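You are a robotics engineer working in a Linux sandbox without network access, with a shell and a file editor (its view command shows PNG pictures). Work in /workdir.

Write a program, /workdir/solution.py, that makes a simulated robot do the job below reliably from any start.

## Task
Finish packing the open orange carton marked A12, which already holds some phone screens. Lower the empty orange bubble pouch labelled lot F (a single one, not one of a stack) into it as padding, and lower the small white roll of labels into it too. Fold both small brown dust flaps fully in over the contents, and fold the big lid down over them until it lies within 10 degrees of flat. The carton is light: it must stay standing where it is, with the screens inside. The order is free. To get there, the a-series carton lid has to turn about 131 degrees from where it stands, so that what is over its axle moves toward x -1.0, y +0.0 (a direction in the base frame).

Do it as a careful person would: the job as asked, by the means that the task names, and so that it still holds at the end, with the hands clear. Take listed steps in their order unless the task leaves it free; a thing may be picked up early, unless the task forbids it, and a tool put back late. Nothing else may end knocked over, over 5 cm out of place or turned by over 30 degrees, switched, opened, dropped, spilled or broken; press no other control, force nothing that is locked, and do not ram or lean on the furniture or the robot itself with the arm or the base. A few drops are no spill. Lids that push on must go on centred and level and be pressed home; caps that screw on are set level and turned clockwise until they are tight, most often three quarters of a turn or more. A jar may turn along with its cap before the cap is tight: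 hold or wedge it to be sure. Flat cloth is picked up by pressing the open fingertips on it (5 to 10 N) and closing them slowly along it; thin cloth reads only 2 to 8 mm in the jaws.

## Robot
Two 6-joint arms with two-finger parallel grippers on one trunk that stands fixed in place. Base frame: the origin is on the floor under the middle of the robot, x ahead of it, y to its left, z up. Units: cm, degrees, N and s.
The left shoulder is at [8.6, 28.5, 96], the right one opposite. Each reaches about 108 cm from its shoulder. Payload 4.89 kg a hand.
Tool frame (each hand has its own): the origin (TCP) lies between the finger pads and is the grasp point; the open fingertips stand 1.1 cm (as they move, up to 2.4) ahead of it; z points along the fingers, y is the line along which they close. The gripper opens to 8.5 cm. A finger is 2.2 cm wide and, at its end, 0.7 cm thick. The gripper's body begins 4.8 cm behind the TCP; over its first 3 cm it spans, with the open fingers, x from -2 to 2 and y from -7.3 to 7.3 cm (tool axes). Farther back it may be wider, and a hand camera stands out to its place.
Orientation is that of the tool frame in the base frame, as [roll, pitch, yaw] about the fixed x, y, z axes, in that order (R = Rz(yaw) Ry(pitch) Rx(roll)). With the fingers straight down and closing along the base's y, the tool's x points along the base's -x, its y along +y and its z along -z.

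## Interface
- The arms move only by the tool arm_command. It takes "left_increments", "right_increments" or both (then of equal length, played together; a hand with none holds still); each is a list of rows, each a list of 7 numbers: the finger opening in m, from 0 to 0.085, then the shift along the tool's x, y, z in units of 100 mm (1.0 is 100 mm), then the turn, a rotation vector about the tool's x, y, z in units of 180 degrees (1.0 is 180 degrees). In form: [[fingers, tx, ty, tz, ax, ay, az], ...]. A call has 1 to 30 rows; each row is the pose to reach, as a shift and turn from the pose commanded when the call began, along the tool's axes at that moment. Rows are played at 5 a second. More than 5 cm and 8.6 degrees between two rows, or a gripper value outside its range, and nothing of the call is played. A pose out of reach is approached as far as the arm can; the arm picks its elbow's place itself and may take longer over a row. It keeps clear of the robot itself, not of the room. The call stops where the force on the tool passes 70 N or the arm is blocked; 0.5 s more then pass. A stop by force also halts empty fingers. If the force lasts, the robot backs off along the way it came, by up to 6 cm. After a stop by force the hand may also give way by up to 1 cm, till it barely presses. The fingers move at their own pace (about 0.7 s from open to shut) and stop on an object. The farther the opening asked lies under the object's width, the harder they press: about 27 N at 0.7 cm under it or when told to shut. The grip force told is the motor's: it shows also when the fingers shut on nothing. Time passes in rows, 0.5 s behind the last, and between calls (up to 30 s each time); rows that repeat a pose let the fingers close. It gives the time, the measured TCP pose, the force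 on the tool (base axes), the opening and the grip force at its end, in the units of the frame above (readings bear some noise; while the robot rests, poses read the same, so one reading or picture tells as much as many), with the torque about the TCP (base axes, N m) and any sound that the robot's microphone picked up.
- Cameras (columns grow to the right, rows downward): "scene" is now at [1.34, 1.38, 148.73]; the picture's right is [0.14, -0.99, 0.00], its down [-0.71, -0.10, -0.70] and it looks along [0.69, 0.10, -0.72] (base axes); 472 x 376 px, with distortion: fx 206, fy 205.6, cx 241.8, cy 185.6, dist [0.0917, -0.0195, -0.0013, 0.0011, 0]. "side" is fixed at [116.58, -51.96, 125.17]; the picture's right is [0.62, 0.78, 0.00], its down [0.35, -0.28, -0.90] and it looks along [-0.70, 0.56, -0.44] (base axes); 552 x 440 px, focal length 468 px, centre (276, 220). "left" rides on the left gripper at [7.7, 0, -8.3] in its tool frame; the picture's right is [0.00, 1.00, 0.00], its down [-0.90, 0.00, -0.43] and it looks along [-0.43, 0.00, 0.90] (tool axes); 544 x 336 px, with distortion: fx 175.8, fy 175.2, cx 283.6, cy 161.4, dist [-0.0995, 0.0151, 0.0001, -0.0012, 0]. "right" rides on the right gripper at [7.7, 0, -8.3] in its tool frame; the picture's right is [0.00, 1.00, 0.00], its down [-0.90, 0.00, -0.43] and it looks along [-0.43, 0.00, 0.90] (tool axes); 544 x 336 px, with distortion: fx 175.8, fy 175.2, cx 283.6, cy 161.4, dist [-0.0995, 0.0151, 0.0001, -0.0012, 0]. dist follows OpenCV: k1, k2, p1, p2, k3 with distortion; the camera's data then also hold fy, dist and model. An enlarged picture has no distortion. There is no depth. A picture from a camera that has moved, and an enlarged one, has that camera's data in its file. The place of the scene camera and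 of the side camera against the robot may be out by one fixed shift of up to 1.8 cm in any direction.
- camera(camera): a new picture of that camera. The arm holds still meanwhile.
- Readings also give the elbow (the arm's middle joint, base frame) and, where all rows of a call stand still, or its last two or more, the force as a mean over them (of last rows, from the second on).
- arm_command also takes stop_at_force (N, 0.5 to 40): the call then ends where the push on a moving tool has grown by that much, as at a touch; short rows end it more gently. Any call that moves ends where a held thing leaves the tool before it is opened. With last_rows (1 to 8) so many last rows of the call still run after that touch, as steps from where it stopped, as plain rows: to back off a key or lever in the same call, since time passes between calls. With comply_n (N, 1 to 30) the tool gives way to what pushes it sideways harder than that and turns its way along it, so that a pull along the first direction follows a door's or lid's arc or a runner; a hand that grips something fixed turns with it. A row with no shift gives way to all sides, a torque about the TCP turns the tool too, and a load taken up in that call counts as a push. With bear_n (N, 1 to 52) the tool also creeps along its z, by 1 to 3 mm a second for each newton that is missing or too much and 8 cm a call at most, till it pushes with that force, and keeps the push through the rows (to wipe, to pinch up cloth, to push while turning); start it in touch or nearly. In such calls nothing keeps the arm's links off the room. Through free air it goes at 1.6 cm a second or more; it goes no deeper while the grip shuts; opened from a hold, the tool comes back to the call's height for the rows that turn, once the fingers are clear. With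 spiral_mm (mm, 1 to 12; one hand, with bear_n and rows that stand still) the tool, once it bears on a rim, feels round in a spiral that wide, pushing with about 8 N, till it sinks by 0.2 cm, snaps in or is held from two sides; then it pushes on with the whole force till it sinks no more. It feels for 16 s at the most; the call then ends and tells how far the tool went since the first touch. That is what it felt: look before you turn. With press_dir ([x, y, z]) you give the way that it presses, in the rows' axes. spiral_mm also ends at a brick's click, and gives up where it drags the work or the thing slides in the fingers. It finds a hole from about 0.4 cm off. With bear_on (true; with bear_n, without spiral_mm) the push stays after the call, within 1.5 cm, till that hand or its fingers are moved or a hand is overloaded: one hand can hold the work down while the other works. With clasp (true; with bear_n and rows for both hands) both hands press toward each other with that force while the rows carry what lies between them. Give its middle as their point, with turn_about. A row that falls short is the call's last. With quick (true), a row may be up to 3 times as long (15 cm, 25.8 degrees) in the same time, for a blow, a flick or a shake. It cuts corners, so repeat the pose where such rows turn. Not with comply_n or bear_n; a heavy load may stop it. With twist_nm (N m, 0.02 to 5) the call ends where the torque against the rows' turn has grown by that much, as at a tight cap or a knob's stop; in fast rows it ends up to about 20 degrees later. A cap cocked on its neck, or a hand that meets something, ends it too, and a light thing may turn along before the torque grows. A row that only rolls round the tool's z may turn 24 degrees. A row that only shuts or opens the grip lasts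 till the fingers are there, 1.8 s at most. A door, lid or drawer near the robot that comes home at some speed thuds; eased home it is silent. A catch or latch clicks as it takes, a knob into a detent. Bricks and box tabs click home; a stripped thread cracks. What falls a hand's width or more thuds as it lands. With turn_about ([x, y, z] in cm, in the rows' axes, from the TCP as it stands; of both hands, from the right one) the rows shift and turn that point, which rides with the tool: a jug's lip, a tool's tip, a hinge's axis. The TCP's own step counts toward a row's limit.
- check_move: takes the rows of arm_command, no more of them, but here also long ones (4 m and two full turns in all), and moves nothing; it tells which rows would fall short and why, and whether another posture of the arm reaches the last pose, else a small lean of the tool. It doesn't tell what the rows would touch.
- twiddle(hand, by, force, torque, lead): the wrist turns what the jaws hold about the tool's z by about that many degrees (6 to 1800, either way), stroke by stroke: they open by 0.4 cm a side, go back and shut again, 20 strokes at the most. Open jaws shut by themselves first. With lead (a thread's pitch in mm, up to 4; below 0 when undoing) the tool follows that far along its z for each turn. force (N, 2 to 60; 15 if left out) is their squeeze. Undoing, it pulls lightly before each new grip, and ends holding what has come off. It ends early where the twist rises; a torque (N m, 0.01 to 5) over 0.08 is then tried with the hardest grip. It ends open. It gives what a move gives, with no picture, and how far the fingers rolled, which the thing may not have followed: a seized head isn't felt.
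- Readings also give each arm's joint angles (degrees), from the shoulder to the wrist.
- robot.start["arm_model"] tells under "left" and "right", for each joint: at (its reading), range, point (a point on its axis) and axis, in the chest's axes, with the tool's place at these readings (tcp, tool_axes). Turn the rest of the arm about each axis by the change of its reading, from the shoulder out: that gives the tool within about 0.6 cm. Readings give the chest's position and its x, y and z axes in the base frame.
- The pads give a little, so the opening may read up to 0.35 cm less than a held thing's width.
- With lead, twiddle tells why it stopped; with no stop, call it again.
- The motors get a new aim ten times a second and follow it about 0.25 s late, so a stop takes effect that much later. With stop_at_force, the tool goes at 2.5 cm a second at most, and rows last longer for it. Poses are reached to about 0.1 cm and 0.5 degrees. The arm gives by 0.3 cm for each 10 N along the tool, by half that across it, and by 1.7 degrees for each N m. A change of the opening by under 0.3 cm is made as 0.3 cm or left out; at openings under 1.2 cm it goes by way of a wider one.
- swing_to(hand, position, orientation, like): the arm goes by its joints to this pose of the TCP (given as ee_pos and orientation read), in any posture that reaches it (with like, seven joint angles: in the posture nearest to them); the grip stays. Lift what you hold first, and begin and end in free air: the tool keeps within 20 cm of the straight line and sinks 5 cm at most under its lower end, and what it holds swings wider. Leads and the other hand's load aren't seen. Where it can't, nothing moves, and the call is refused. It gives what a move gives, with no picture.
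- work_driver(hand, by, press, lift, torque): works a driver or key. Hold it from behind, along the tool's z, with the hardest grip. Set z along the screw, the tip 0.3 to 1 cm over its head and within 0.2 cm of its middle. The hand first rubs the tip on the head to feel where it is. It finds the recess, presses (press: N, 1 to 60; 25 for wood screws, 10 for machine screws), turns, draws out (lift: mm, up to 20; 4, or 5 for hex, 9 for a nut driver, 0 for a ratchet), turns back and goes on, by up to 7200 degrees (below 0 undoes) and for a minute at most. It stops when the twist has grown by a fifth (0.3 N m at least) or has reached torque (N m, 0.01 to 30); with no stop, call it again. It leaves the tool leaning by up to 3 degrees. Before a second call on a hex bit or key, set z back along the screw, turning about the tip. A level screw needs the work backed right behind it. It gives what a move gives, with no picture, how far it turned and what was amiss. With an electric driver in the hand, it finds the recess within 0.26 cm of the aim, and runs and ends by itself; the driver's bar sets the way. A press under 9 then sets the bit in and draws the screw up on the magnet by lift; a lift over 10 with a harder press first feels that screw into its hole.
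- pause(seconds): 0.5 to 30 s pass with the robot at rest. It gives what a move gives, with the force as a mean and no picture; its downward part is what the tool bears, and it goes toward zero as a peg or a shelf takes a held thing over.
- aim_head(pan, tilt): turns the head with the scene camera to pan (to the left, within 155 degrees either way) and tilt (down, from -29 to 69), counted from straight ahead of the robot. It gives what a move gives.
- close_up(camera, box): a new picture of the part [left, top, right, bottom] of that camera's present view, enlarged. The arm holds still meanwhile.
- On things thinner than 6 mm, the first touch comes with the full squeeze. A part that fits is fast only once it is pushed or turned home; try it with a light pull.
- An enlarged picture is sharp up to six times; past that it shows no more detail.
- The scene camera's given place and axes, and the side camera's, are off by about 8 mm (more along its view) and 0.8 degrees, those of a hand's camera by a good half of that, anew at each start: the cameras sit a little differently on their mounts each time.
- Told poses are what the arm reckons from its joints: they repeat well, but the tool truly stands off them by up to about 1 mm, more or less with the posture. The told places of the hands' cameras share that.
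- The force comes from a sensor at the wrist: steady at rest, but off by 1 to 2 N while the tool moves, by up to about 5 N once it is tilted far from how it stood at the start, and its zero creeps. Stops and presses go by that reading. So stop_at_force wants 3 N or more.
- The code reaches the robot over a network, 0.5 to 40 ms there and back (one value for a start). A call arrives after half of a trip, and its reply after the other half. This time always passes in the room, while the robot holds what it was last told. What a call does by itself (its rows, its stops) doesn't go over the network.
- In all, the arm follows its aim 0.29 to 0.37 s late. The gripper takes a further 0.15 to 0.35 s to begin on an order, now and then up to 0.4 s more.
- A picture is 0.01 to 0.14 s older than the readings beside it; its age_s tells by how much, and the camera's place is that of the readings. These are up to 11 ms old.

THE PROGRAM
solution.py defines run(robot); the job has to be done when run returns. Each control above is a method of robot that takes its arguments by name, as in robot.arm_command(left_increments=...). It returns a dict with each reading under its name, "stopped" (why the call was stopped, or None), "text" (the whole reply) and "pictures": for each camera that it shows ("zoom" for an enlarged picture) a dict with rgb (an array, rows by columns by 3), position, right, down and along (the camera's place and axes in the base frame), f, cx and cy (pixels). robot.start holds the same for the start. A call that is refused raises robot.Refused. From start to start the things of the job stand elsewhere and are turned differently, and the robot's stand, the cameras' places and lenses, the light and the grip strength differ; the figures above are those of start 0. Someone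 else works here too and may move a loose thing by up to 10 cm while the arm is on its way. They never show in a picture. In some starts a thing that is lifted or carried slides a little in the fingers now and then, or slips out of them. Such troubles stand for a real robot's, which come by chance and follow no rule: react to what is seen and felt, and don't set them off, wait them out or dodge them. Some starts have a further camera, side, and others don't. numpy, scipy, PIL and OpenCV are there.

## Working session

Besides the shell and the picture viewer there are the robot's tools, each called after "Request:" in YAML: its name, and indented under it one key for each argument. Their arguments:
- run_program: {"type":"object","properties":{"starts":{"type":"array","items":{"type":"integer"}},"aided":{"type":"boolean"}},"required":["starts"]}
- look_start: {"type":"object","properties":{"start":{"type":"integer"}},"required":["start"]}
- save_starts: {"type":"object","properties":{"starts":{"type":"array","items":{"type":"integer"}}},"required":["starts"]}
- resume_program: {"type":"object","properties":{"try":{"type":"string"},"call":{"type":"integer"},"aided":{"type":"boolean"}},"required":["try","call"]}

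Start 0 reads:
time: 0.0
left_ee_pos: [56.08, 38.05, 110.58]
left_orientation: [180.0, 0.0, 180.0]
left_ft_force: [0.0, 0.0, 0.0]
left_wrist_torque: [0.0, 0.0, 0.0]
left_width: 8.53
left_finger_force: 0.1
left_joint angles: [-11.0, -0.8, 0.0, 96.3, 95.4, 90.0, -11.0]
left_elbow: [5.49, 41.21, 138.51]
right_ee_pos: [53.58, -16.45, 107.88]
right_orientation: [180.0, 0.0, 180.0]
right_ft_force: [0.0, 0.0, 0.0]
right_wrist_torque: [0.0, 0.0, 0.0]
right_width: 8.53
right_finger_force: 0.1
right_joint angles: [13.9, 4.9, 0.0, 94.3, 99.1, 90.0, 13.8]
right_elbow: [9.4, -40.51, 138.3]
chest position: [0.0, 0.01, 96.0]
chest axes: [[1.0, 0.0, 0.0], [0.0, 1.0, 0.0], [0.0, 0.0, 1.0]]
head pan, tilt: [7.9, 45.9]
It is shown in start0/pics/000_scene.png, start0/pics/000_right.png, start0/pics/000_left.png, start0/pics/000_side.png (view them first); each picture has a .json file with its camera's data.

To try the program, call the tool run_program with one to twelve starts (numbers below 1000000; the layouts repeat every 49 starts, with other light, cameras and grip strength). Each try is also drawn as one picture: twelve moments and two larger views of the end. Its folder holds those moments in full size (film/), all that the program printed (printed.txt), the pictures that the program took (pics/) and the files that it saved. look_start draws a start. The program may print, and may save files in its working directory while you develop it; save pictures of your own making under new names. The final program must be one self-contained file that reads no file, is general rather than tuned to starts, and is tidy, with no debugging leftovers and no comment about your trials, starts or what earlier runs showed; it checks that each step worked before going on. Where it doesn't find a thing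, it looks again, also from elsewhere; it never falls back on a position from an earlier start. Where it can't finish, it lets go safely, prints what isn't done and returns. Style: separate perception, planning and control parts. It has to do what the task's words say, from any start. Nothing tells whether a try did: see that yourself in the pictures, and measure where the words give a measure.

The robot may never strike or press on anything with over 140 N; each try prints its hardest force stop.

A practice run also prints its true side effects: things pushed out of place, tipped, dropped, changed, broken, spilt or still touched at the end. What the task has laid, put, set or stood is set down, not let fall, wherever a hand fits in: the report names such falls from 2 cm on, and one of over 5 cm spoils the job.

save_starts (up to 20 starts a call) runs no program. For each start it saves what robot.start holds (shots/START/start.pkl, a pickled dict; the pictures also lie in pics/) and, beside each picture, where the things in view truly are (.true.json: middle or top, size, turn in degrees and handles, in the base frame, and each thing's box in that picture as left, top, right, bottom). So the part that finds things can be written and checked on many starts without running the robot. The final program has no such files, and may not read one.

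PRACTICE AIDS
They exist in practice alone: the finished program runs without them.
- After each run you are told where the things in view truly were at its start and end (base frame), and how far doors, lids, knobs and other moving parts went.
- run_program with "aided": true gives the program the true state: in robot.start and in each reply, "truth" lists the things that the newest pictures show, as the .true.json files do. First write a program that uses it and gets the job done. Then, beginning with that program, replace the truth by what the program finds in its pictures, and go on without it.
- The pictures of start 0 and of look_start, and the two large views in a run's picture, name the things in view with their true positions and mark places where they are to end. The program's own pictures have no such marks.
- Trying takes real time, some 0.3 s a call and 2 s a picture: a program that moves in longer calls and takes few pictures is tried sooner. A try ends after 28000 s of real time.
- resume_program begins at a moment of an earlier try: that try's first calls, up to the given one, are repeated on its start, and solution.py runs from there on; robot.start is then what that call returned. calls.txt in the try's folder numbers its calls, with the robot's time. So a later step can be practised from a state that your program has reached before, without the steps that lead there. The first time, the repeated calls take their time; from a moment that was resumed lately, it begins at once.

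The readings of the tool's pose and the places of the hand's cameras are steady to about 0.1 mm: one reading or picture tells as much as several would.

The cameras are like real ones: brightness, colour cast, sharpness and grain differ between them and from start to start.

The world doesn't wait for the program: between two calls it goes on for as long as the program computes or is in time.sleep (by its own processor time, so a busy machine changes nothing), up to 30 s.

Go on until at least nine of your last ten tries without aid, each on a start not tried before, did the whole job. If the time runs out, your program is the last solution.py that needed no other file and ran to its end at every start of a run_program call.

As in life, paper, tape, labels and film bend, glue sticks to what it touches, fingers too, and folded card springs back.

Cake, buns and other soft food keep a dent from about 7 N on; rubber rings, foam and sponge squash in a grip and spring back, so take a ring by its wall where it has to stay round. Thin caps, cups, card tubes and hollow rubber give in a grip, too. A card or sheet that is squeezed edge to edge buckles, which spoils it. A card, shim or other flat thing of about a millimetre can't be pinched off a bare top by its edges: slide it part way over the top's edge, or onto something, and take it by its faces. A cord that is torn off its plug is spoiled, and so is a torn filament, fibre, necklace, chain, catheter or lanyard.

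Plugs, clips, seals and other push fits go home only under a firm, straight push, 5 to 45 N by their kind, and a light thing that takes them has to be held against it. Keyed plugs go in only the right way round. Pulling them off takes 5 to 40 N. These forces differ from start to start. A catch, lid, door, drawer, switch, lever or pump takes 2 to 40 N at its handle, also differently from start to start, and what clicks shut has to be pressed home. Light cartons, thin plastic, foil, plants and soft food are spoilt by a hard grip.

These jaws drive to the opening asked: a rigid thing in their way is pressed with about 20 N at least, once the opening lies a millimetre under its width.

```bash
cd /workdir; ls -laR . | head -50; cat start0/pics/*.json; nproc; free -g; python3 -V
```

```text
.:
total 16
drwxr-xr-x  4 agent agent 4096 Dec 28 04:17 .
drwxr-xr-x 22 root  root  4096 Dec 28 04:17 ..
drwxr-xr-x  2 agent agent 4096 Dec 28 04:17 pics
drwxr-xr-x  3 agent agent 4096 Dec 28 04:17 start0

./pics:
total 8
drwxr-xr-x 2 agent agent 4096 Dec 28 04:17 .
drwxr-xr-x 4 agent agent 4096 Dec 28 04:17 ..

./start0:
total 12
drwxr-xr-x 3 agent agent 4096 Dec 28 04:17 .
drwxr-xr-x 4 agent agent 4096 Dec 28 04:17 ..
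drwxr-xr-x 2 agent agent 4096 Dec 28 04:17 pics

./start0/pics:
total 1216
drwxr-xr-x 2 agent agent   4096 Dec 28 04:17 .
drwxr-xr-x 3 agent agent   4096 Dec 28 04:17 ..
-rw-r--r-- 1 agent agent    272 Jan  1  1970 000_left.json
-rw-r--r-- 1 agent agent 254409 Jan  1  1970 000_left.png
-rw-r--r-- 1 agent agent    272 Jan  1  1970 000_right.json
-rw-r--r-- 1 agent agent 292142 Jan  1  1970 000_right.png
-rw-r--r-- 1 agent agent    271 Jan  1  1970 000_scene.json
-rw-r--r-- 1 agent agent 262134 Jan  1  1970 000_scene.png
-rw-r--r-- 1 agent agent    194 Jan  1  1970 000_side.json
-rw-r--r-- 1 agent agent 402680 Jan  1  1970 000_side.png
{"position": [48.41, 38.06, 118.76], "right": [0.0001, 1.0, 0.0008], "down": [0.9028, -0.0005, 0.4301], "along": [0.4301, 0.0008, -0.9028], "f": 175.8, "cx": 283.6, "cy": 161.4, "fy": 175.2, "dist": [-0.0995, 0.0151, 0.0001, -0.0012, 0], "model": "radial", "age_s": 0.022}{"position": [45.9, -16.51, 116.24], "right": [-0.0011, 1.0, 0.0009], "down": [0.9031, 0.0006, 0.4294], "along": [0.4294, 0.0013, -0.9031], "f": 175.8, "cx": 283.6, "cy": 161.4, "fy": 175.2, "dist": [-0.0995, 0.0151, 0.0001, -0.0012, 0], "model": "radial", "age_s": 0.044}{"position": [1.34, 1.38, 148.73], "right": [0.1373, -0.9905, 0.0], "down": [-0.7117, -0.0987, -0.6956], "along": [0.689, 0.0955, -0.7185], "f": 206.0, "cx": 241.8, "cy": 185.6, "fy": 205.6, "dist": [0.0917, -0.0195, -0.0013, 0.0011, 0], "model": "radial", "age_s": 0.05}{"position": [116.58, -51.96, 125.17], "right": [0.6222, 0.7829, 0.0], "down": [0.3476, -0.2763, -0.896], "along": [-0.7015, 0.5575, -0.444], "f": 467.8, "cx": 276.0, "cy": 220.0, "age_s": 0.04}2
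               total        used        free      shared  buff/cache   available
Mem:               3           0           3           0           0           3
Swap:              0           0           0
Python 3.13.15
```

View /workdir/start0/pics/000_scene.png

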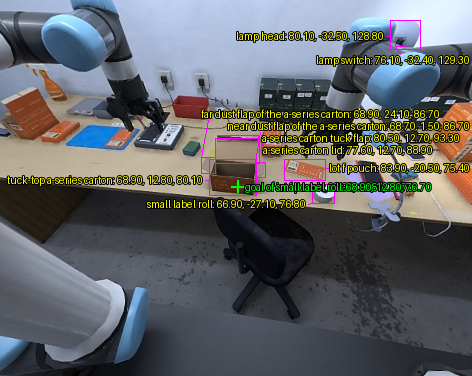

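View /workdir/start0/pics/000_right.png

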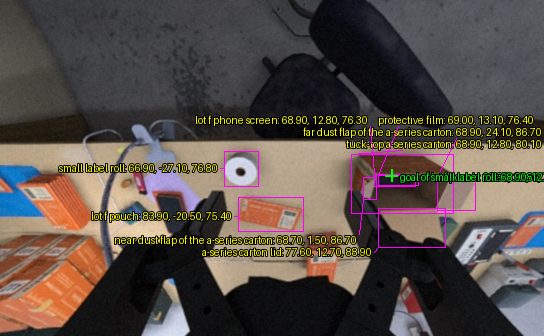

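View /workdir/start0/pics/000_left.png

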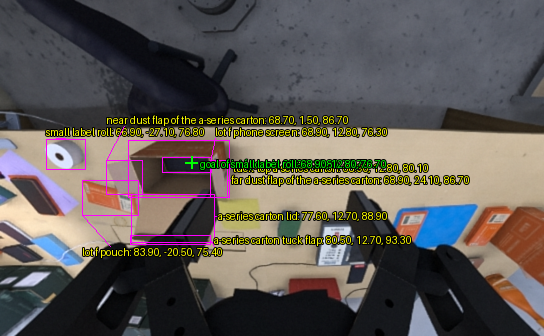

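View /workdir/start0/pics/000_side.png

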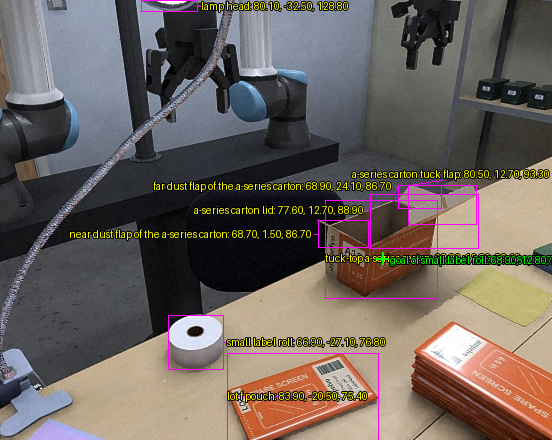

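Request:
save_starts:
  starts: [0,1,2,3,4,5,6,7,8,9,10,11,12,13,14,15,16,17,18,19]

```text
shots/0: start.pkl, pics/000_scene.true.json, pics/000_right.true.json, pics/000_left.true.json, pics/000_side.true.json
shots/1: start.pkl, pics/000_scene.true.json, pics/000_right.true.json, pics/000_left.true.json, pics/000_side.true.json
shots/2: start.pkl, pics/000_scene.true.json, pics/000_right.true.json, pics/000_left.true.json, pics/000_side.true.json
shots/3: start.pkl, pics/000_scene.true.json, pics/000_right.true.json, pics/000_left.true.json, pics/000_side.true.json
shots/4: start.pkl, pics/000_scene.true.json, pics/000_right.true.json, pics/000_left.true.json, pics/000_side.true.json
shots/5: start.pkl, pics/000_scene.true.json, pics/000_right.true.json, pics/000_left.true.json, pics/000_side.true.json
shots/6: start.pkl, pics/000_scene.true.json, pics/000_right.true.json, pics/000_left.true.json, pics/000_side.true.json
shots/7: start.pkl, pics/000_scene.true.json, pics/000_right.true.json, pics/000_left.true.json, pics/000_side.true.json
shots/8: start.pkl, pics/000_scene.true.json, pics/000_right.true.json, pics/000_left.true.json, pics/000_side.true.json
shots/9: start.pkl, pics/000_scene.true.json, pics/000_right.true.json, pics/000_left.true.json, pics/000_side.true.json
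shots/10: start.pkl, pics/000_scene.true.json, pics/000_right.true.json, pics/000_left.true.json, pics/000_side.true.json
shots/11: start.pkl, pics/000_scene.true.json, pics/000_right.true.json, pics/000_left.true.json, pics/000_side.true.json
shots/12: start.pkl, pics/000_scene.true.json, pics/000_right.true.json, pics/000_left.true.json, pics/000_side.true.json
shots/13: start.pkl, pics/000_scene.true.json, pics/000_right.true.json, pics/000_left.true.json, pics/000_side.true.json
shots/14: start.pkl, pics/000_scene.true.json, pics/000_right.true.json, pics/000_left.true.json, pics/000_side.true.json
shots/15: start.pkl, pics/000_scene.true.json, pics/000_right.true.json, pics/000_left.true.json, pics/000_side.true.json
shots/16: start.pkl, pics/000_scene.true.json, pics/000_right.true.json, pics/000_left.true.json, pics/000_side.true.json
shots/17: start.pkl, pics/000_scene.true.json, pics/000_right.true.json, pics/000_left.true.json, pics/000_side.true.json
shots/18: start.pkl, pics/000_scene.true.json, pics/000_right.true.json, pics/000_left.true.json, pics/000_side.true.json
shots/19: start.pkl, pics/000_scene.true.json, pics/000_right.true.json, pics/000_left.true.json, pics/000_side.true.json
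```

```bash
cd /workdir; ls -R shots/0 shots/1; for f in shots/0/pics/*.true.json; do echo $f; cat $f; echo; done; python3 -c "
import pickle
s=pickle.load(open('shots/0/start.pkl','rb'))
for k,v in s.items():
    if k=='pictures':
        for c,p in v.items(): print(c,{a:(b if a!='rgb' else b.shape) for a,b in p.items()})
    else: print(k,':',v)
"
```

```text
shots/0:
pics
start.pkl

shots/0/pics:
000_left.json
000_left.png
000_left.true.json
000_right.json
000_right.png
000_right.true.json
000_scene.json
000_scene.png
000_scene.true.json
000_side.json
000_side.png
000_side.true.json

shots/1:
pics
start.pkl

shots/1/pics:
000_left.json
000_left.png
000_left.true.json
000_right.json
000_right.png
000_right.true.json
000_scene.json
000_scene.png
000_scene.true.json
000_side.json
000_side.png
000_side.true.json
shots/0/pics/000_left.true.json
{"time_s": 0.0, "things": [{"name": "lot f pouch", "centre": [83.9, -20.5, 75.4], "corners": [[90.8, -13.1, 75.4], [81.7, -10.7, 75.4], [77.0, -28.3, 75.4], [86.1, -30.7, 75.4]], "top_z": 75.8, "box": [82, 180, 138, 215]}, {"name": "tuck-top a-series carton", "centre": [68.9, 12.8, 80.1], "size": [10.2, 19.1, 10.3], "yaw": 0.0, "tilt": 0, "foot_top_z": [75.0, 85.3], "box": [128, 140, 229, 197]}, {"name": "small label roll", "centre": [66.9, -27.1, 76.8], "size": [8.0, 8.0, 3.6], "yaw": 10.0, "tilt": 0, "foot_top_z": [75.0, 78.6], "box": [46, 139, 85, 169]}, {"name": "near dust flap of the a-series carton", "centre": [68.7, 1.5, 86.7], "handles": [[68.8, -0.2, 88.0]], "moves": "turns", "axis": [1.0, -0.01, 0.0], "pivot": [68.8, 3.3, 85.3], "now": 142.1, "shut_open": [0.0, 150.0], "box": [106, 160, 142, 194]}, {"name": "far dust flap of the a-series carton", "centre": [68.9, 24.1, 86.7], "handles": [[69.0, 25.8, 88.0]], "moves": "turns",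 "axis": [-1.0, 0.01, 0.0], "pivot": [69.0, 22.3, 85.3], "now": 142.1, "shut_open": [0.0, 150.0], "box": [210, 160, 227, 197]}, {"name": "a-series carton lid", "centre": [77.6, 12.7, 88.9], "handles": [[81.0, 12.7, 92.3]], "moves": "turns", "axis": [0.01, 1.0, 0.0], "pivot": [74.0, 12.8, 85.5], "now": 135.4, "shut_open": [0.0, 175.0], "box": [131, 194, 214, 242]}, {"name": "lamp switch", "centre": [76.1, -32.4, 129.3], "handles": [[75.4, -32.7, 129.2]], "moves": "turns", "axis": [0.42, -0.91, 0.0], "pivot": [76.0, -32.5, 129.3], "now": 12.0, "shut_open": [-12.0, 12.0]}, {"name": "lamp head", "centre": [80.1, -32.5, 128.8], "handles": [[76.4, -35.2, 128.5]], "moves": "turns", "axis": [0.91, 0.42, 0.0], "pivot": [78.5, -29.0, 130.0], "now": -72.0, "shut_open": [0.0, -72.0]}, {"name": "a-series carton tuck flap", "centre": [80.5, 12.7, 93.3], "moves": "turns", "axis": [0.01, 1.0, 0.0], "pivot": [81.0, 12.7, 92.4], "now": 18.0, "shut_open": [4.0, 90.0], "box": [130, 235, 210, 244]}, {"name": "protective film", "centre": [69.0, 13.1, 76.4], "corners": [[72.3, 4.9, 76.5], [71.3, 22.0, 76.4], [65.5, 20.7, 76.4], [65.4, 4.9, 76.4]], "top_z": 76.5, "own_corners": [[65.4, 4.9, 76.4], [72.3, 4.9, 76.5], [72.4, 20.6, 76.5], [65.5, 20.7, 76.4]], "lies_open": 1.0}, {"name": "lot f phone screen", "centre": [68.9, 12.8, 76.3], "size": [7.4, 16.3, 0.3], "yaw": -1.0, "tilt": 0, "foot_top_z": [76.1, 76.4], "box": [162, 157, 211, 172]}]}
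shots/0/pics/000_right.true.json
{"time_s": 0.0, "things": [{"name": "lot f pouch", "centre": [83.9, -20.5, 75.4], "corners": [[90.8, -13.1, 75.4], [81.7, -10.7, 75.4], [77.0, -28.3, 75.4], [86.1, -30.7, 75.4]], "top_z": 75.8, "box": [238, 197, 303, 231]}, {"name": "tuck-top a-series carton", "centre": [68.9, 12.8, 80.1], "size": [10.2, 19.1, 10.3], "yaw": 0.0, "tilt": 0, "foot_top_z": [75.0, 85.3], "box": [351, 154, 453, 213]}, {"name": "small label roll", "centre": [66.9, -27.1, 76.8], "size": [8.0, 8.0, 3.6], "yaw": 10.0, "tilt": 0, "foot_top_z": [75.0, 78.6], "box": [224, 151, 258, 186]}, {"name": "near dust flap of the a-series carton", "centre": [68.7, 1.5, 86.7], "handles": [[68.8, -0.2, 88.0]], "moves": "turns", "axis": [1.0, -0.01, 0.0], "pivot": [68.8, 3.3, 85.3], "now": 142.1, "shut_open": [0.0, 150.0], "box": [363, 177, 376, 199]}, {"name": "far dust flap of the a-series carton", "centre": [68.9, 24.1, 86.7], "handles": [[69.0, 25.8, 88.0]], "moves": "turns", "axis": [-1.0, 0.01, 0.0], "pivot": [69.0, 22.3, 85.3], "now": 142.1, "shut_open": [0.0, 150.0], "box": [437, 177, 475, 210]}, {"name": "a-series carton lid", "centre": [77.6, 12.7, 88.9], "handles": [[81.0, 12.7, 92.3]], "moves": "turns", "axis": [0.01, 1.0, 0.0], "pivot": [74.0, 12.8, 85.5], "now": 135.4, "shut_open": [0.0, 175.0], "box": [378, 208, 445, 247]}, {"name": "lamp switch", "centre": [76.1, -32.4, 129.3], "handles": [[75.4, -32.7, 129.2]], "moves": "turns", "axis": [0.42, -0.91, 0.0], "pivot": [76.0, -32.5, 129.3], "now": 12.0, "shut_open": [-12.0, 12.0]}, {"name": "lamp head", "centre": [80.1, -32.5, 128.8], "handles": [[76.4, -35.2, 128.5]], "moves": "turns", "axis": [0.91, 0.42, 0.0], "pivot": [78.5, -29.0, 130.0], "now": -72.0, "shut_open": [0.0, -72.0]}, {"name": "a-series carton tuck flap",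 "centre": [80.5, 12.7, 93.3], "moves": "turns", "axis": [0.01, 1.0, 0.0], "pivot": [81.0, 12.7, 92.4], "now": 18.0, "shut_open": [4.0, 90.0]}, {"name": "protective film", "centre": [69.0, 13.1, 76.4], "corners": [[72.3, 4.9, 76.5], [71.3, 22.0, 76.4], [65.5, 20.7, 76.4], [65.4, 4.9, 76.4]], "top_z": 76.5, "own_corners": [[65.4, 4.9, 76.4], [72.3, 4.9, 76.5], [72.4, 20.6, 76.5], [65.5, 20.7, 76.4]], "lies_open": 1.0, "box": [378, 175, 418, 185]}, {"name": "lot f phone screen", "centre": [68.9, 12.8, 76.3], "size": [7.4, 16.3, 0.3], "yaw": -1.0, "tilt": 0, "foot_top_z": [76.1, 76.4], "box": [374, 174, 415, 186]}]}
shots/0/pics/000_scene.true.json
{"time_s": 0.0, "things": [{"name": "lot f pouch", "centre": [83.9, -20.5, 75.4], "corners": [[90.8, -13.1, 75.4], [81.7, -10.7, 75.4], [77.0, -28.3, 75.4], [86.1, -30.7, 75.4]], "top_z": 75.8, "box": [284, 159, 325, 180]}, {"name": "tuck-top a-series carton", "centre": [68.9, 12.8, 80.1], "size": [10.2, 19.1, 10.3], "yaw": 0.0, "tilt": 0, "foot_top_z": [75.0, 85.3], "box": [209, 159, 256, 195]}, {"name": "small label roll", "centre": [66.9, -27.1, 76.8], "size": [8.0, 8.0, 3.6], "yaw": 10.0, "tilt": 0, "foot_top_z": [75.0, 78.6], "box": [312, 184, 334, 203]}, {"name": "near dust flap of the a-series carton", "centre": [68.7, 1.5, 86.7], "handles": [[68.8, -0.2, 88.0]], "moves": "turns", "axis": [1.0, -0.01, 0.0], "pivot": [68.8, 3.3, 85.3], "now": 142.1, "shut_open": [0.0, 150.0], "box": [255, 162, 265, 177]}, {"name": "far dust flap of the a-series carton", "centre": [68.9, 24.1, 86.7], "handles": [[69.0, 25.8, 88.0]], "moves": "turns", "axis": [-1.0, 0.01, 0.0], "pivot": [69.0, 22.3, 85.3], "now": 142.1, "shut_open": [0.0, 150.0], "box": [201, 157, 215, 173]}, {"name": "a-series carton lid", "centre": [77.6, 12.7, 88.9], "handles":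 [[81.0, 12.7, 92.3]], "moves": "turns", "axis": [0.01, 1.0, 0.0], "pivot": [74.0, 12.8, 85.5], "now": 135.4, "shut_open": [0.0, 175.0], "box": [215, 138, 259, 163]}, {"name": "lamp switch", "centre": [76.1, -32.4, 129.3], "handles": [[75.4, -32.7, 129.2]], "moves": "turns", "axis": [0.42, -0.91, 0.0], "pivot": [76.0, -32.5, 129.3], "now": 12.0, "shut_open": [-12.0, 12.0], "box": [395, 37, 405, 46]}, {"name": "lamp head", "centre": [80.1, -32.5, 128.8], "handles": [[76.4, -35.2, 128.5]], "moves": "turns", "axis": [0.91, 0.42, 0.0], "pivot": [78.5, -29.0, 130.0], "now": -72.0, "shut_open": [0.0, -72.0], "box": [390, 20, 420, 49]}, {"name": "a-series carton tuck flap", "centre": [80.5, 12.7, 93.3], "moves": "turns", "axis": [0.01, 1.0, 0.0], "pivot": [81.0, 12.7, 92.4], "now": 18.0, "shut_open": [4.0, 90.0], "box": [217, 135, 258, 141]}, {"name": "protective film", "centre": [69.0, 13.1, 76.4], "corners": [[72.3, 4.9, 76.5], [71.3, 22.0, 76.4], [65.5, 20.7, 76.4], [65.4, 4.9, 76.4]], "top_z": 76.5, "own_corners": [[65.4, 4.9, 76.4], [72.3, 4.9, 76.5], [72.4, 20.6, 76.5], [65.5, 20.7, 76.4]], "lies_open": 1.0}, {"name": "lot f phone screen", "centre": [68.9, 12.8, 76.3], "size": [7.4, 16.3, 0.3], "yaw": -1.0, "tilt": 0, "foot_top_z": [76.1, 76.4]}]}
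shots/0/pics/000_side.true.json
{"time_s": 0.0, "things": [{"name": "lot f pouch", "centre": [83.9, -20.5, 75.4], "corners": [[90.8, -13.1, 75.4], [81.7, -10.7, 75.4], [77.0, -28.3, 75.4], [86.1, -30.7, 75.4]], "top_z": 75.8, "box": [227, 353, 378, 440]}, {"name": "tuck-top a-series carton", "centre": [68.9, 12.8, 80.1], "size": [10.2, 19.1, 10.3], "yaw": 0.0, "tilt": 0, "foot_top_z": [75.0, 85.3], "box": [325, 200, 437, 298]}, {"name": "small label roll", "centre": [66.9, -27.1, 76.8], "size": [8.0, 8.0, 3.6], "yaw": 10.0, "tilt": 0, "foot_top_z": [75.0, 78.6], "box": [168, 315, 223, 369]}, {"name": "near dust flap of the a-series carton", "centre": [68.7, 1.5, 86.7], "handles": [[68.8, -0.2, 88.0]], "moves": "turns", "axis": [1.0, -0.01, 0.0], "pivot": [68.8, 3.3, 85.3], "now": 142.1, "shut_open": [0.0, 150.0], "box": [318, 220, 368, 247]}, {"name": "far dust flap of the a-series carton", "centre": [68.9, 24.1, 86.7], "handles": [[69.0, 25.8, 88.0]], "moves": "turns", "axis": [-1.0, 0.01, 0.0], "pivot": [69.0, 22.3, 85.3], "now": 142.1, "shut_open": [0.0, 150.0], "box": [398, 185, 441, 208]}, {"name": "a-series carton lid", "centre": [77.6, 12.7, 88.9], "handles": [[81.0, 12.7, 92.3]], "moves": "turns", "axis": [0.01, 1.0, 0.0], "pivot": [74.0, 12.8, 85.5], "now": 135.4, "shut_open": [0.0, 175.0], "box": [370, 194, 478, 248]}, {"name": "lamp switch", "centre": [76.1, -32.4, 129.3], "handles": [[75.4, -32.7, 129.2]], "moves": "turns", "axis": [0.42, -0.91, 0.0], "pivot": [76.0, -32.5, 129.3], "now": 12.0, "shut_open": [-12.0, 12.0]}, {"name": "lamp head", "centre": [80.1, -32.5, 128.8], "handles": [[76.4, -35.2, 128.5]], "moves": "turns", "axis": [0.91, 0.42, 0.0], "pivot": [78.5, -29.0, 130.0], "now": -72.0, "shut_open": [0.0, -72.0], "box": [141, 0, 197, 11]}, {"name":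 "a-series carton tuck flap", "centre": [80.5, 12.7, 93.3], "moves": "turns", "axis": [0.01, 1.0, 0.0], "pivot": [81.0, 12.7, 92.4], "now": 18.0, "shut_open": [4.0, 90.0], "box": [408, 185, 476, 224]}, {"name": "protective film", "centre": [69.0, 13.1, 76.4], "corners": [[72.3, 4.9, 76.5], [71.3, 22.0, 76.4], [65.5, 20.7, 76.4], [65.4, 4.9, 76.4]], "top_z": 76.5, "own_corners": [[65.4, 4.9, 76.4], [72.3, 4.9, 76.5], [72.4, 20.6, 76.5], [65.5, 20.7, 76.4]], "lies_open": 1.0}, {"name": "lot f phone screen", "centre": [68.9, 12.8, 76.3], "size": [7.4, 16.3, 0.3], "yaw": -1.0, "tilt": 0, "foot_top_z": [76.1, 76.4]}]}
stopped : None
text : time: 0.0
left_ee_pos: [56.08, 38.05, 110.58]
left_orientation: [180.0, 0.0, 180.0]
left_ft_force: [0.0, 0.0, 0.0]
left_wrist_torque: [0.0, 0.0, 0.0]
left_width: 8.53
left_finger_force: 0.1
left_joint angles: [-11.0, -0.8, 0.0, 96.3, 95.4, 90.0, -11.0]
left_elbow: [5.49, 41.21, 138.51]
right_ee_pos: [53.58, -16.45, 107.88]
right_orientation: [180.0, 0.0, 180.0]
right_ft_force: [0.0, 0.0, 0.0]
right_wrist_torque: [0.0, 0.0, 0.0]
right_width: 8.53
right_finger_force: 0.1
right_joint angles: [13.9, 4.9, 0.0, 94.3, 99.1, 90.0, 13.8]
right_elbow: [9.4, -40.51, 138.3]
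chest position: [0.0, 0.01, 96.0]
chest axes: [[1.0, 0.0, 0.0], [0.0, 1.0, 0.0], [0.0, 0.0, 1.0]]
head pan, tilt: [7.9, 45.9]
time : 0.0
left_ee_pos : [56.08, 38.05, 110.58]
left_orientation : [180.0, 0.0, 180.0]
left_ft_force : [0.0, 0.0, 0.0]
left_wrist_torque : [0.0, 0.0, 0.0]
left_width : 8.53
left_finger_force : 0.1
left_joint angles : [-11.0, -0.8, 0.0, 96.3, 95.4, 90.0, -11.0]
left_elbow : [5.49, 41.21, 138.51]
right_ee_pos : [53.58, -16.45, 107.88]
right_orientation : [180.0, 0.0, 180.0]
right_ft_force : [0.0, 0.0, 0.0]
right_wrist_torque : [0.0, 0.0, 0.0]
right_width : 8.53
right_finger_force : 0.1
right_joint angles : [13.9, 4.9, 0.0, 94.3, 99.1, 90.0, 13.8]
right_elbow : [9.4, -40.51, 138.3]
chest position : [0.0, 0.01, 96.0]
chest axes : [[1.0, 0.0, 0.0], [0.0, 1.0, 0.0], [0.0, 0.0, 1.0]]
head pan, tilt : [7.9, 45.9]
scene {'position': array([  1.34,   1.38, 148.73]), 'right': array([ 0.1373, -0.9905,  0.    ]), 'down': array([-0.7117, -0.0987, -0.6956]), 'along': array([ 0.689 ,  0.0955, -0.7185]), 'f': 206.0, 'cx': 241.8, 'cy': 185.6, 'fy': 205.6, 'dist': array([ 0.0917, -0.0195, -0.0013,  0.0011,  0.    ]), 'model': 'radial', 'age_s': 0.05, 'rgb': (376, 472, 3)}
right {'position': array([ 45.9 , -16.51, 116.24]), 'right': array([-1.1e-03,  1.0e+00,  9.0e-04]), 'down': array([9.031e-01, 6.000e-04, 4.294e-01]), 'along': array([ 0.4294,  0.0013, -0.9031]), 'f': 175.8, 'cx': 283.6, 'cy': 161.4, 'fy': 175.2, 'dist': array([-0.0995,  0.0151,  0.0001, -0.0012,  0.    ]), 'model': 'radial', 'age_s': 0.044, 'rgb': (336, 544, 3)}
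left {'position': array([ 48.41,  38.06, 118.76]), 'right': array([1.e-04, 1.e+00, 8.e-04]), 'down': array([ 9.028e-01, -5.000e-04,  4.301e-01]), 'along': array([ 4.301e-01,  8.000e-04, -9.028e-01]), 'f': 175.8, 'cx': 283.6, 'cy': 161.4, 'fy': 175.2, 'dist': array([-0.0995,  0.0151,  0.0001, -0.0012,  0.    ]), 'model': 'radial', 'age_s': 0.022, 'rgb': (336, 544, 3)}
side {'position': array([116.58, -51.96, 125.17]), 'right': array([0.6222, 0.7829, 0.    ]), 'down': array([ 0.3476, -0.2763, -0.896 ]), 'along': array([-0.7015,  0.5575, -0.444 ]), 'f': 467.8, 'cx': 276.0, 'cy': 220.0, 'age_s': 0.04, 'rgb': (440, 552, 3)}
arm_model : {'left': {'at': [-10.96, -0.84, 0.0, 96.28, 95.45, 89.98, -10.99], 'range': [[-170.0, 170.0], [-95.0, 112.0], [0.0, 0.0], [2.0, 164.0], [-66.0, 273.0], [-170.0, 170.0], [-175.0, 175.0]], 'point': [[6.0, 42.0, 0.0], [8.62, 28.45, 0.0], [8.62, 28.45, 0.0], [5.52, 41.19, 42.5], [43.83, 48.61, 38.78], [46.25, 36.14, 38.78], [56.07, 38.04, 28.79]], 'axis': [[0.0, 0.0, -1.0], [-0.1901, 0.9818, 0.0], [0.0, 0.0, 0.0], [-0.1901, 0.9818, 0.0], [0.1901, -0.9818, 0.0], [0.9818, 0.1901, 0.0002], [-0.0003, 0.0004, 1.0]], 'slides': [False, False, False, False, False, False, False], 'tcp': [56.07, 38.04, 14.58], 'tool_axes': [[-1.0, 0.0005, -0.0003], [0.0005, 1.0, -0.0004], [0.0003, -0.0004, -1.0]]}, 'right': {'at': [13.87, 4.9, 0.0, 94.29, 99.15, 89.98, 13.84], 'range': [[-170.0, 170.0], [-95.0, 112.0], [0.0, 0.0], [2.0, 164.0], [-66.0, 273.0], [-170.0, 170.0], [-175.0, 175.0]], 'point': [[6.0, -42.0, 0.0], [2.69, -28.6, 0.0], [2.69, -28.6, 0.0], [9.35, -40.45, 42.34], [46.92, -31.18, 36.09], [43.88, -18.85, 36.09], [53.58, -16.45, 26.08]], 'axis': [[0.0, 0.0, 1.0], [-0.2397, 0.9709, 0.0], [0.0, 0.0, 0.0], [-0.2397, 0.9709, 0.0], [0.2397, -0.9709, 0.0], [-0.9709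, -0.2397, 0.0007], [-0.0008, 0.0001, -1.0]], 'slides': [False, False, False, False, False, False, False], 'tcp': [53.57, -16.45, 11.87], 'tool_axes': [[-1.0, -0.0005, 0.0008], [-0.0005, 1.0, 0.0001], [-0.0008, 0.0001, -1.0]]}}
```

Request:
save_starts:
  starts: [20,21,22,23,24,25,26,27,28,29,30,31,32,33,34,35,36,37,38,39]

```text
shots/20: start.pkl, pics/000_scene.true.json, pics/000_right.true.json, pics/000_left.true.json, pics/000_side.true.json
shots/21: start.pkl, pics/000_scene.true.json, pics/000_right.true.json, pics/000_left.true.json, pics/000_side.true.json
shots/22: start.pkl, pics/000_scene.true.json, pics/000_right.true.json, pics/000_left.true.json, pics/000_side.true.json
shots/23: start.pkl, pics/000_scene.true.json, pics/000_right.true.json, pics/000_left.true.json, pics/000_side.true.json
shots/24: start.pkl, pics/000_scene.true.json, pics/000_right.true.json, pics/000_left.true.json, pics/000_side.true.json
shots/25: start.pkl, pics/000_scene.true.json, pics/000_right.true.json, pics/000_left.true.json, pics/000_side.true.json
shots/26: start.pkl, pics/000_scene.true.json, pics/000_right.true.json, pics/000_left.true.json, pics/000_side.true.json
shots/27: start.pkl, pics/000_scene.true.json, pics/000_right.true.json, pics/000_left.true.json, pics/000_side.true.json
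shots/28: start.pkl, pics/000_scene.true.json, pics/000_right.true.json, pics/000_left.true.json, pics/000_side.true.json
shots/29: start.pkl, pics/000_scene.true.json, pics/000_right.true.json, pics/000_left.true.json, pics/000_side.true.json
shots/30: start.pkl, pics/000_scene.true.json, pics/000_right.true.json, pics/000_left.true.json, pics/000_side.true.json
shots/31: start.pkl, pics/000_scene.true.json, pics/000_right.true.json, pics/000_left.true.json, pics/000_side.true.json
shots/32: start.pkl, pics/000_scene.true.json, pics/000_right.true.json, pics/000_left.true.json, pics/000_side.true.json
shots/33: start.pkl, pics/000_scene.true.json, pics/000_right.true.json, pics/000_left.true.json, pics/000_side.true.json
shots/34: start.pkl, pics/000_scene.true.json, pics/000_right.true.json, pics/000_left.true.json, pics/000_side.true.json
shots/35: start.pkl, pics/000_scene.true.json, pics/000_right.true.json, pics/000_left.true.json, pics/000_side.true.json
shots/36: start.pkl, pics/000_scene.true.json, pics/000_right.true.json, pics/000_left.true.json, pics/000_side.true.json
shots/37: start.pkl, pics/000_scene.true.json, pics/000_right.true.json, pics/000_left.true.json, pics/000_side.true.json
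shots/38: start.pkl, pics/000_scene.true.json, pics/000_right.true.json, pics/000_left.true.json, pics/000_side.true.json
shots/39: start.pkl, pics/000_scene.true.json, pics/000_right.true.json, pics/000_left.true.json, pics/000_side.true.json
```

Request:
save_starts:
  starts: [40,41,42,43,44,45,46,47,48]

```text
shots/40: start.pkl, pics/000_scene.true.json, pics/000_right.true.json, pics/000_left.true.json, pics/000_side.true.json
shots/41: start.pkl, pics/000_scene.true.json, pics/000_right.true.json, pics/000_left.true.json, pics/000_side.true.json
shots/42: start.pkl, pics/000_scene.true.json, pics/000_right.true.json, pics/000_left.true.json, pics/000_side.true.json
shots/43: start.pkl, pics/000_scene.true.json, pics/000_right.true.json, pics/000_left.true.json, pics/000_side.true.json
shots/44: start.pkl, pics/000_scene.true.json, pics/000_right.true.json, pics/000_left.true.json, pics/000_side.true.json
shots/45: start.pkl, pics/000_scene.true.json, pics/000_right.true.json, pics/000_left.true.json, pics/000_side.true.json
shots/46: start.pkl, pics/000_scene.true.json, pics/000_right.true.json, pics/000_left.true.json, pics/000_side.true.json
shots/47: start.pkl, pics/000_scene.true.json, pics/000_right.true.json, pics/000_left.true.json, pics/000_side.true.json
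shots/48: start.pkl, pics/000_scene.true.json, pics/000_right.true.json, pics/000_left.true.json, pics/000_side.true.json
```

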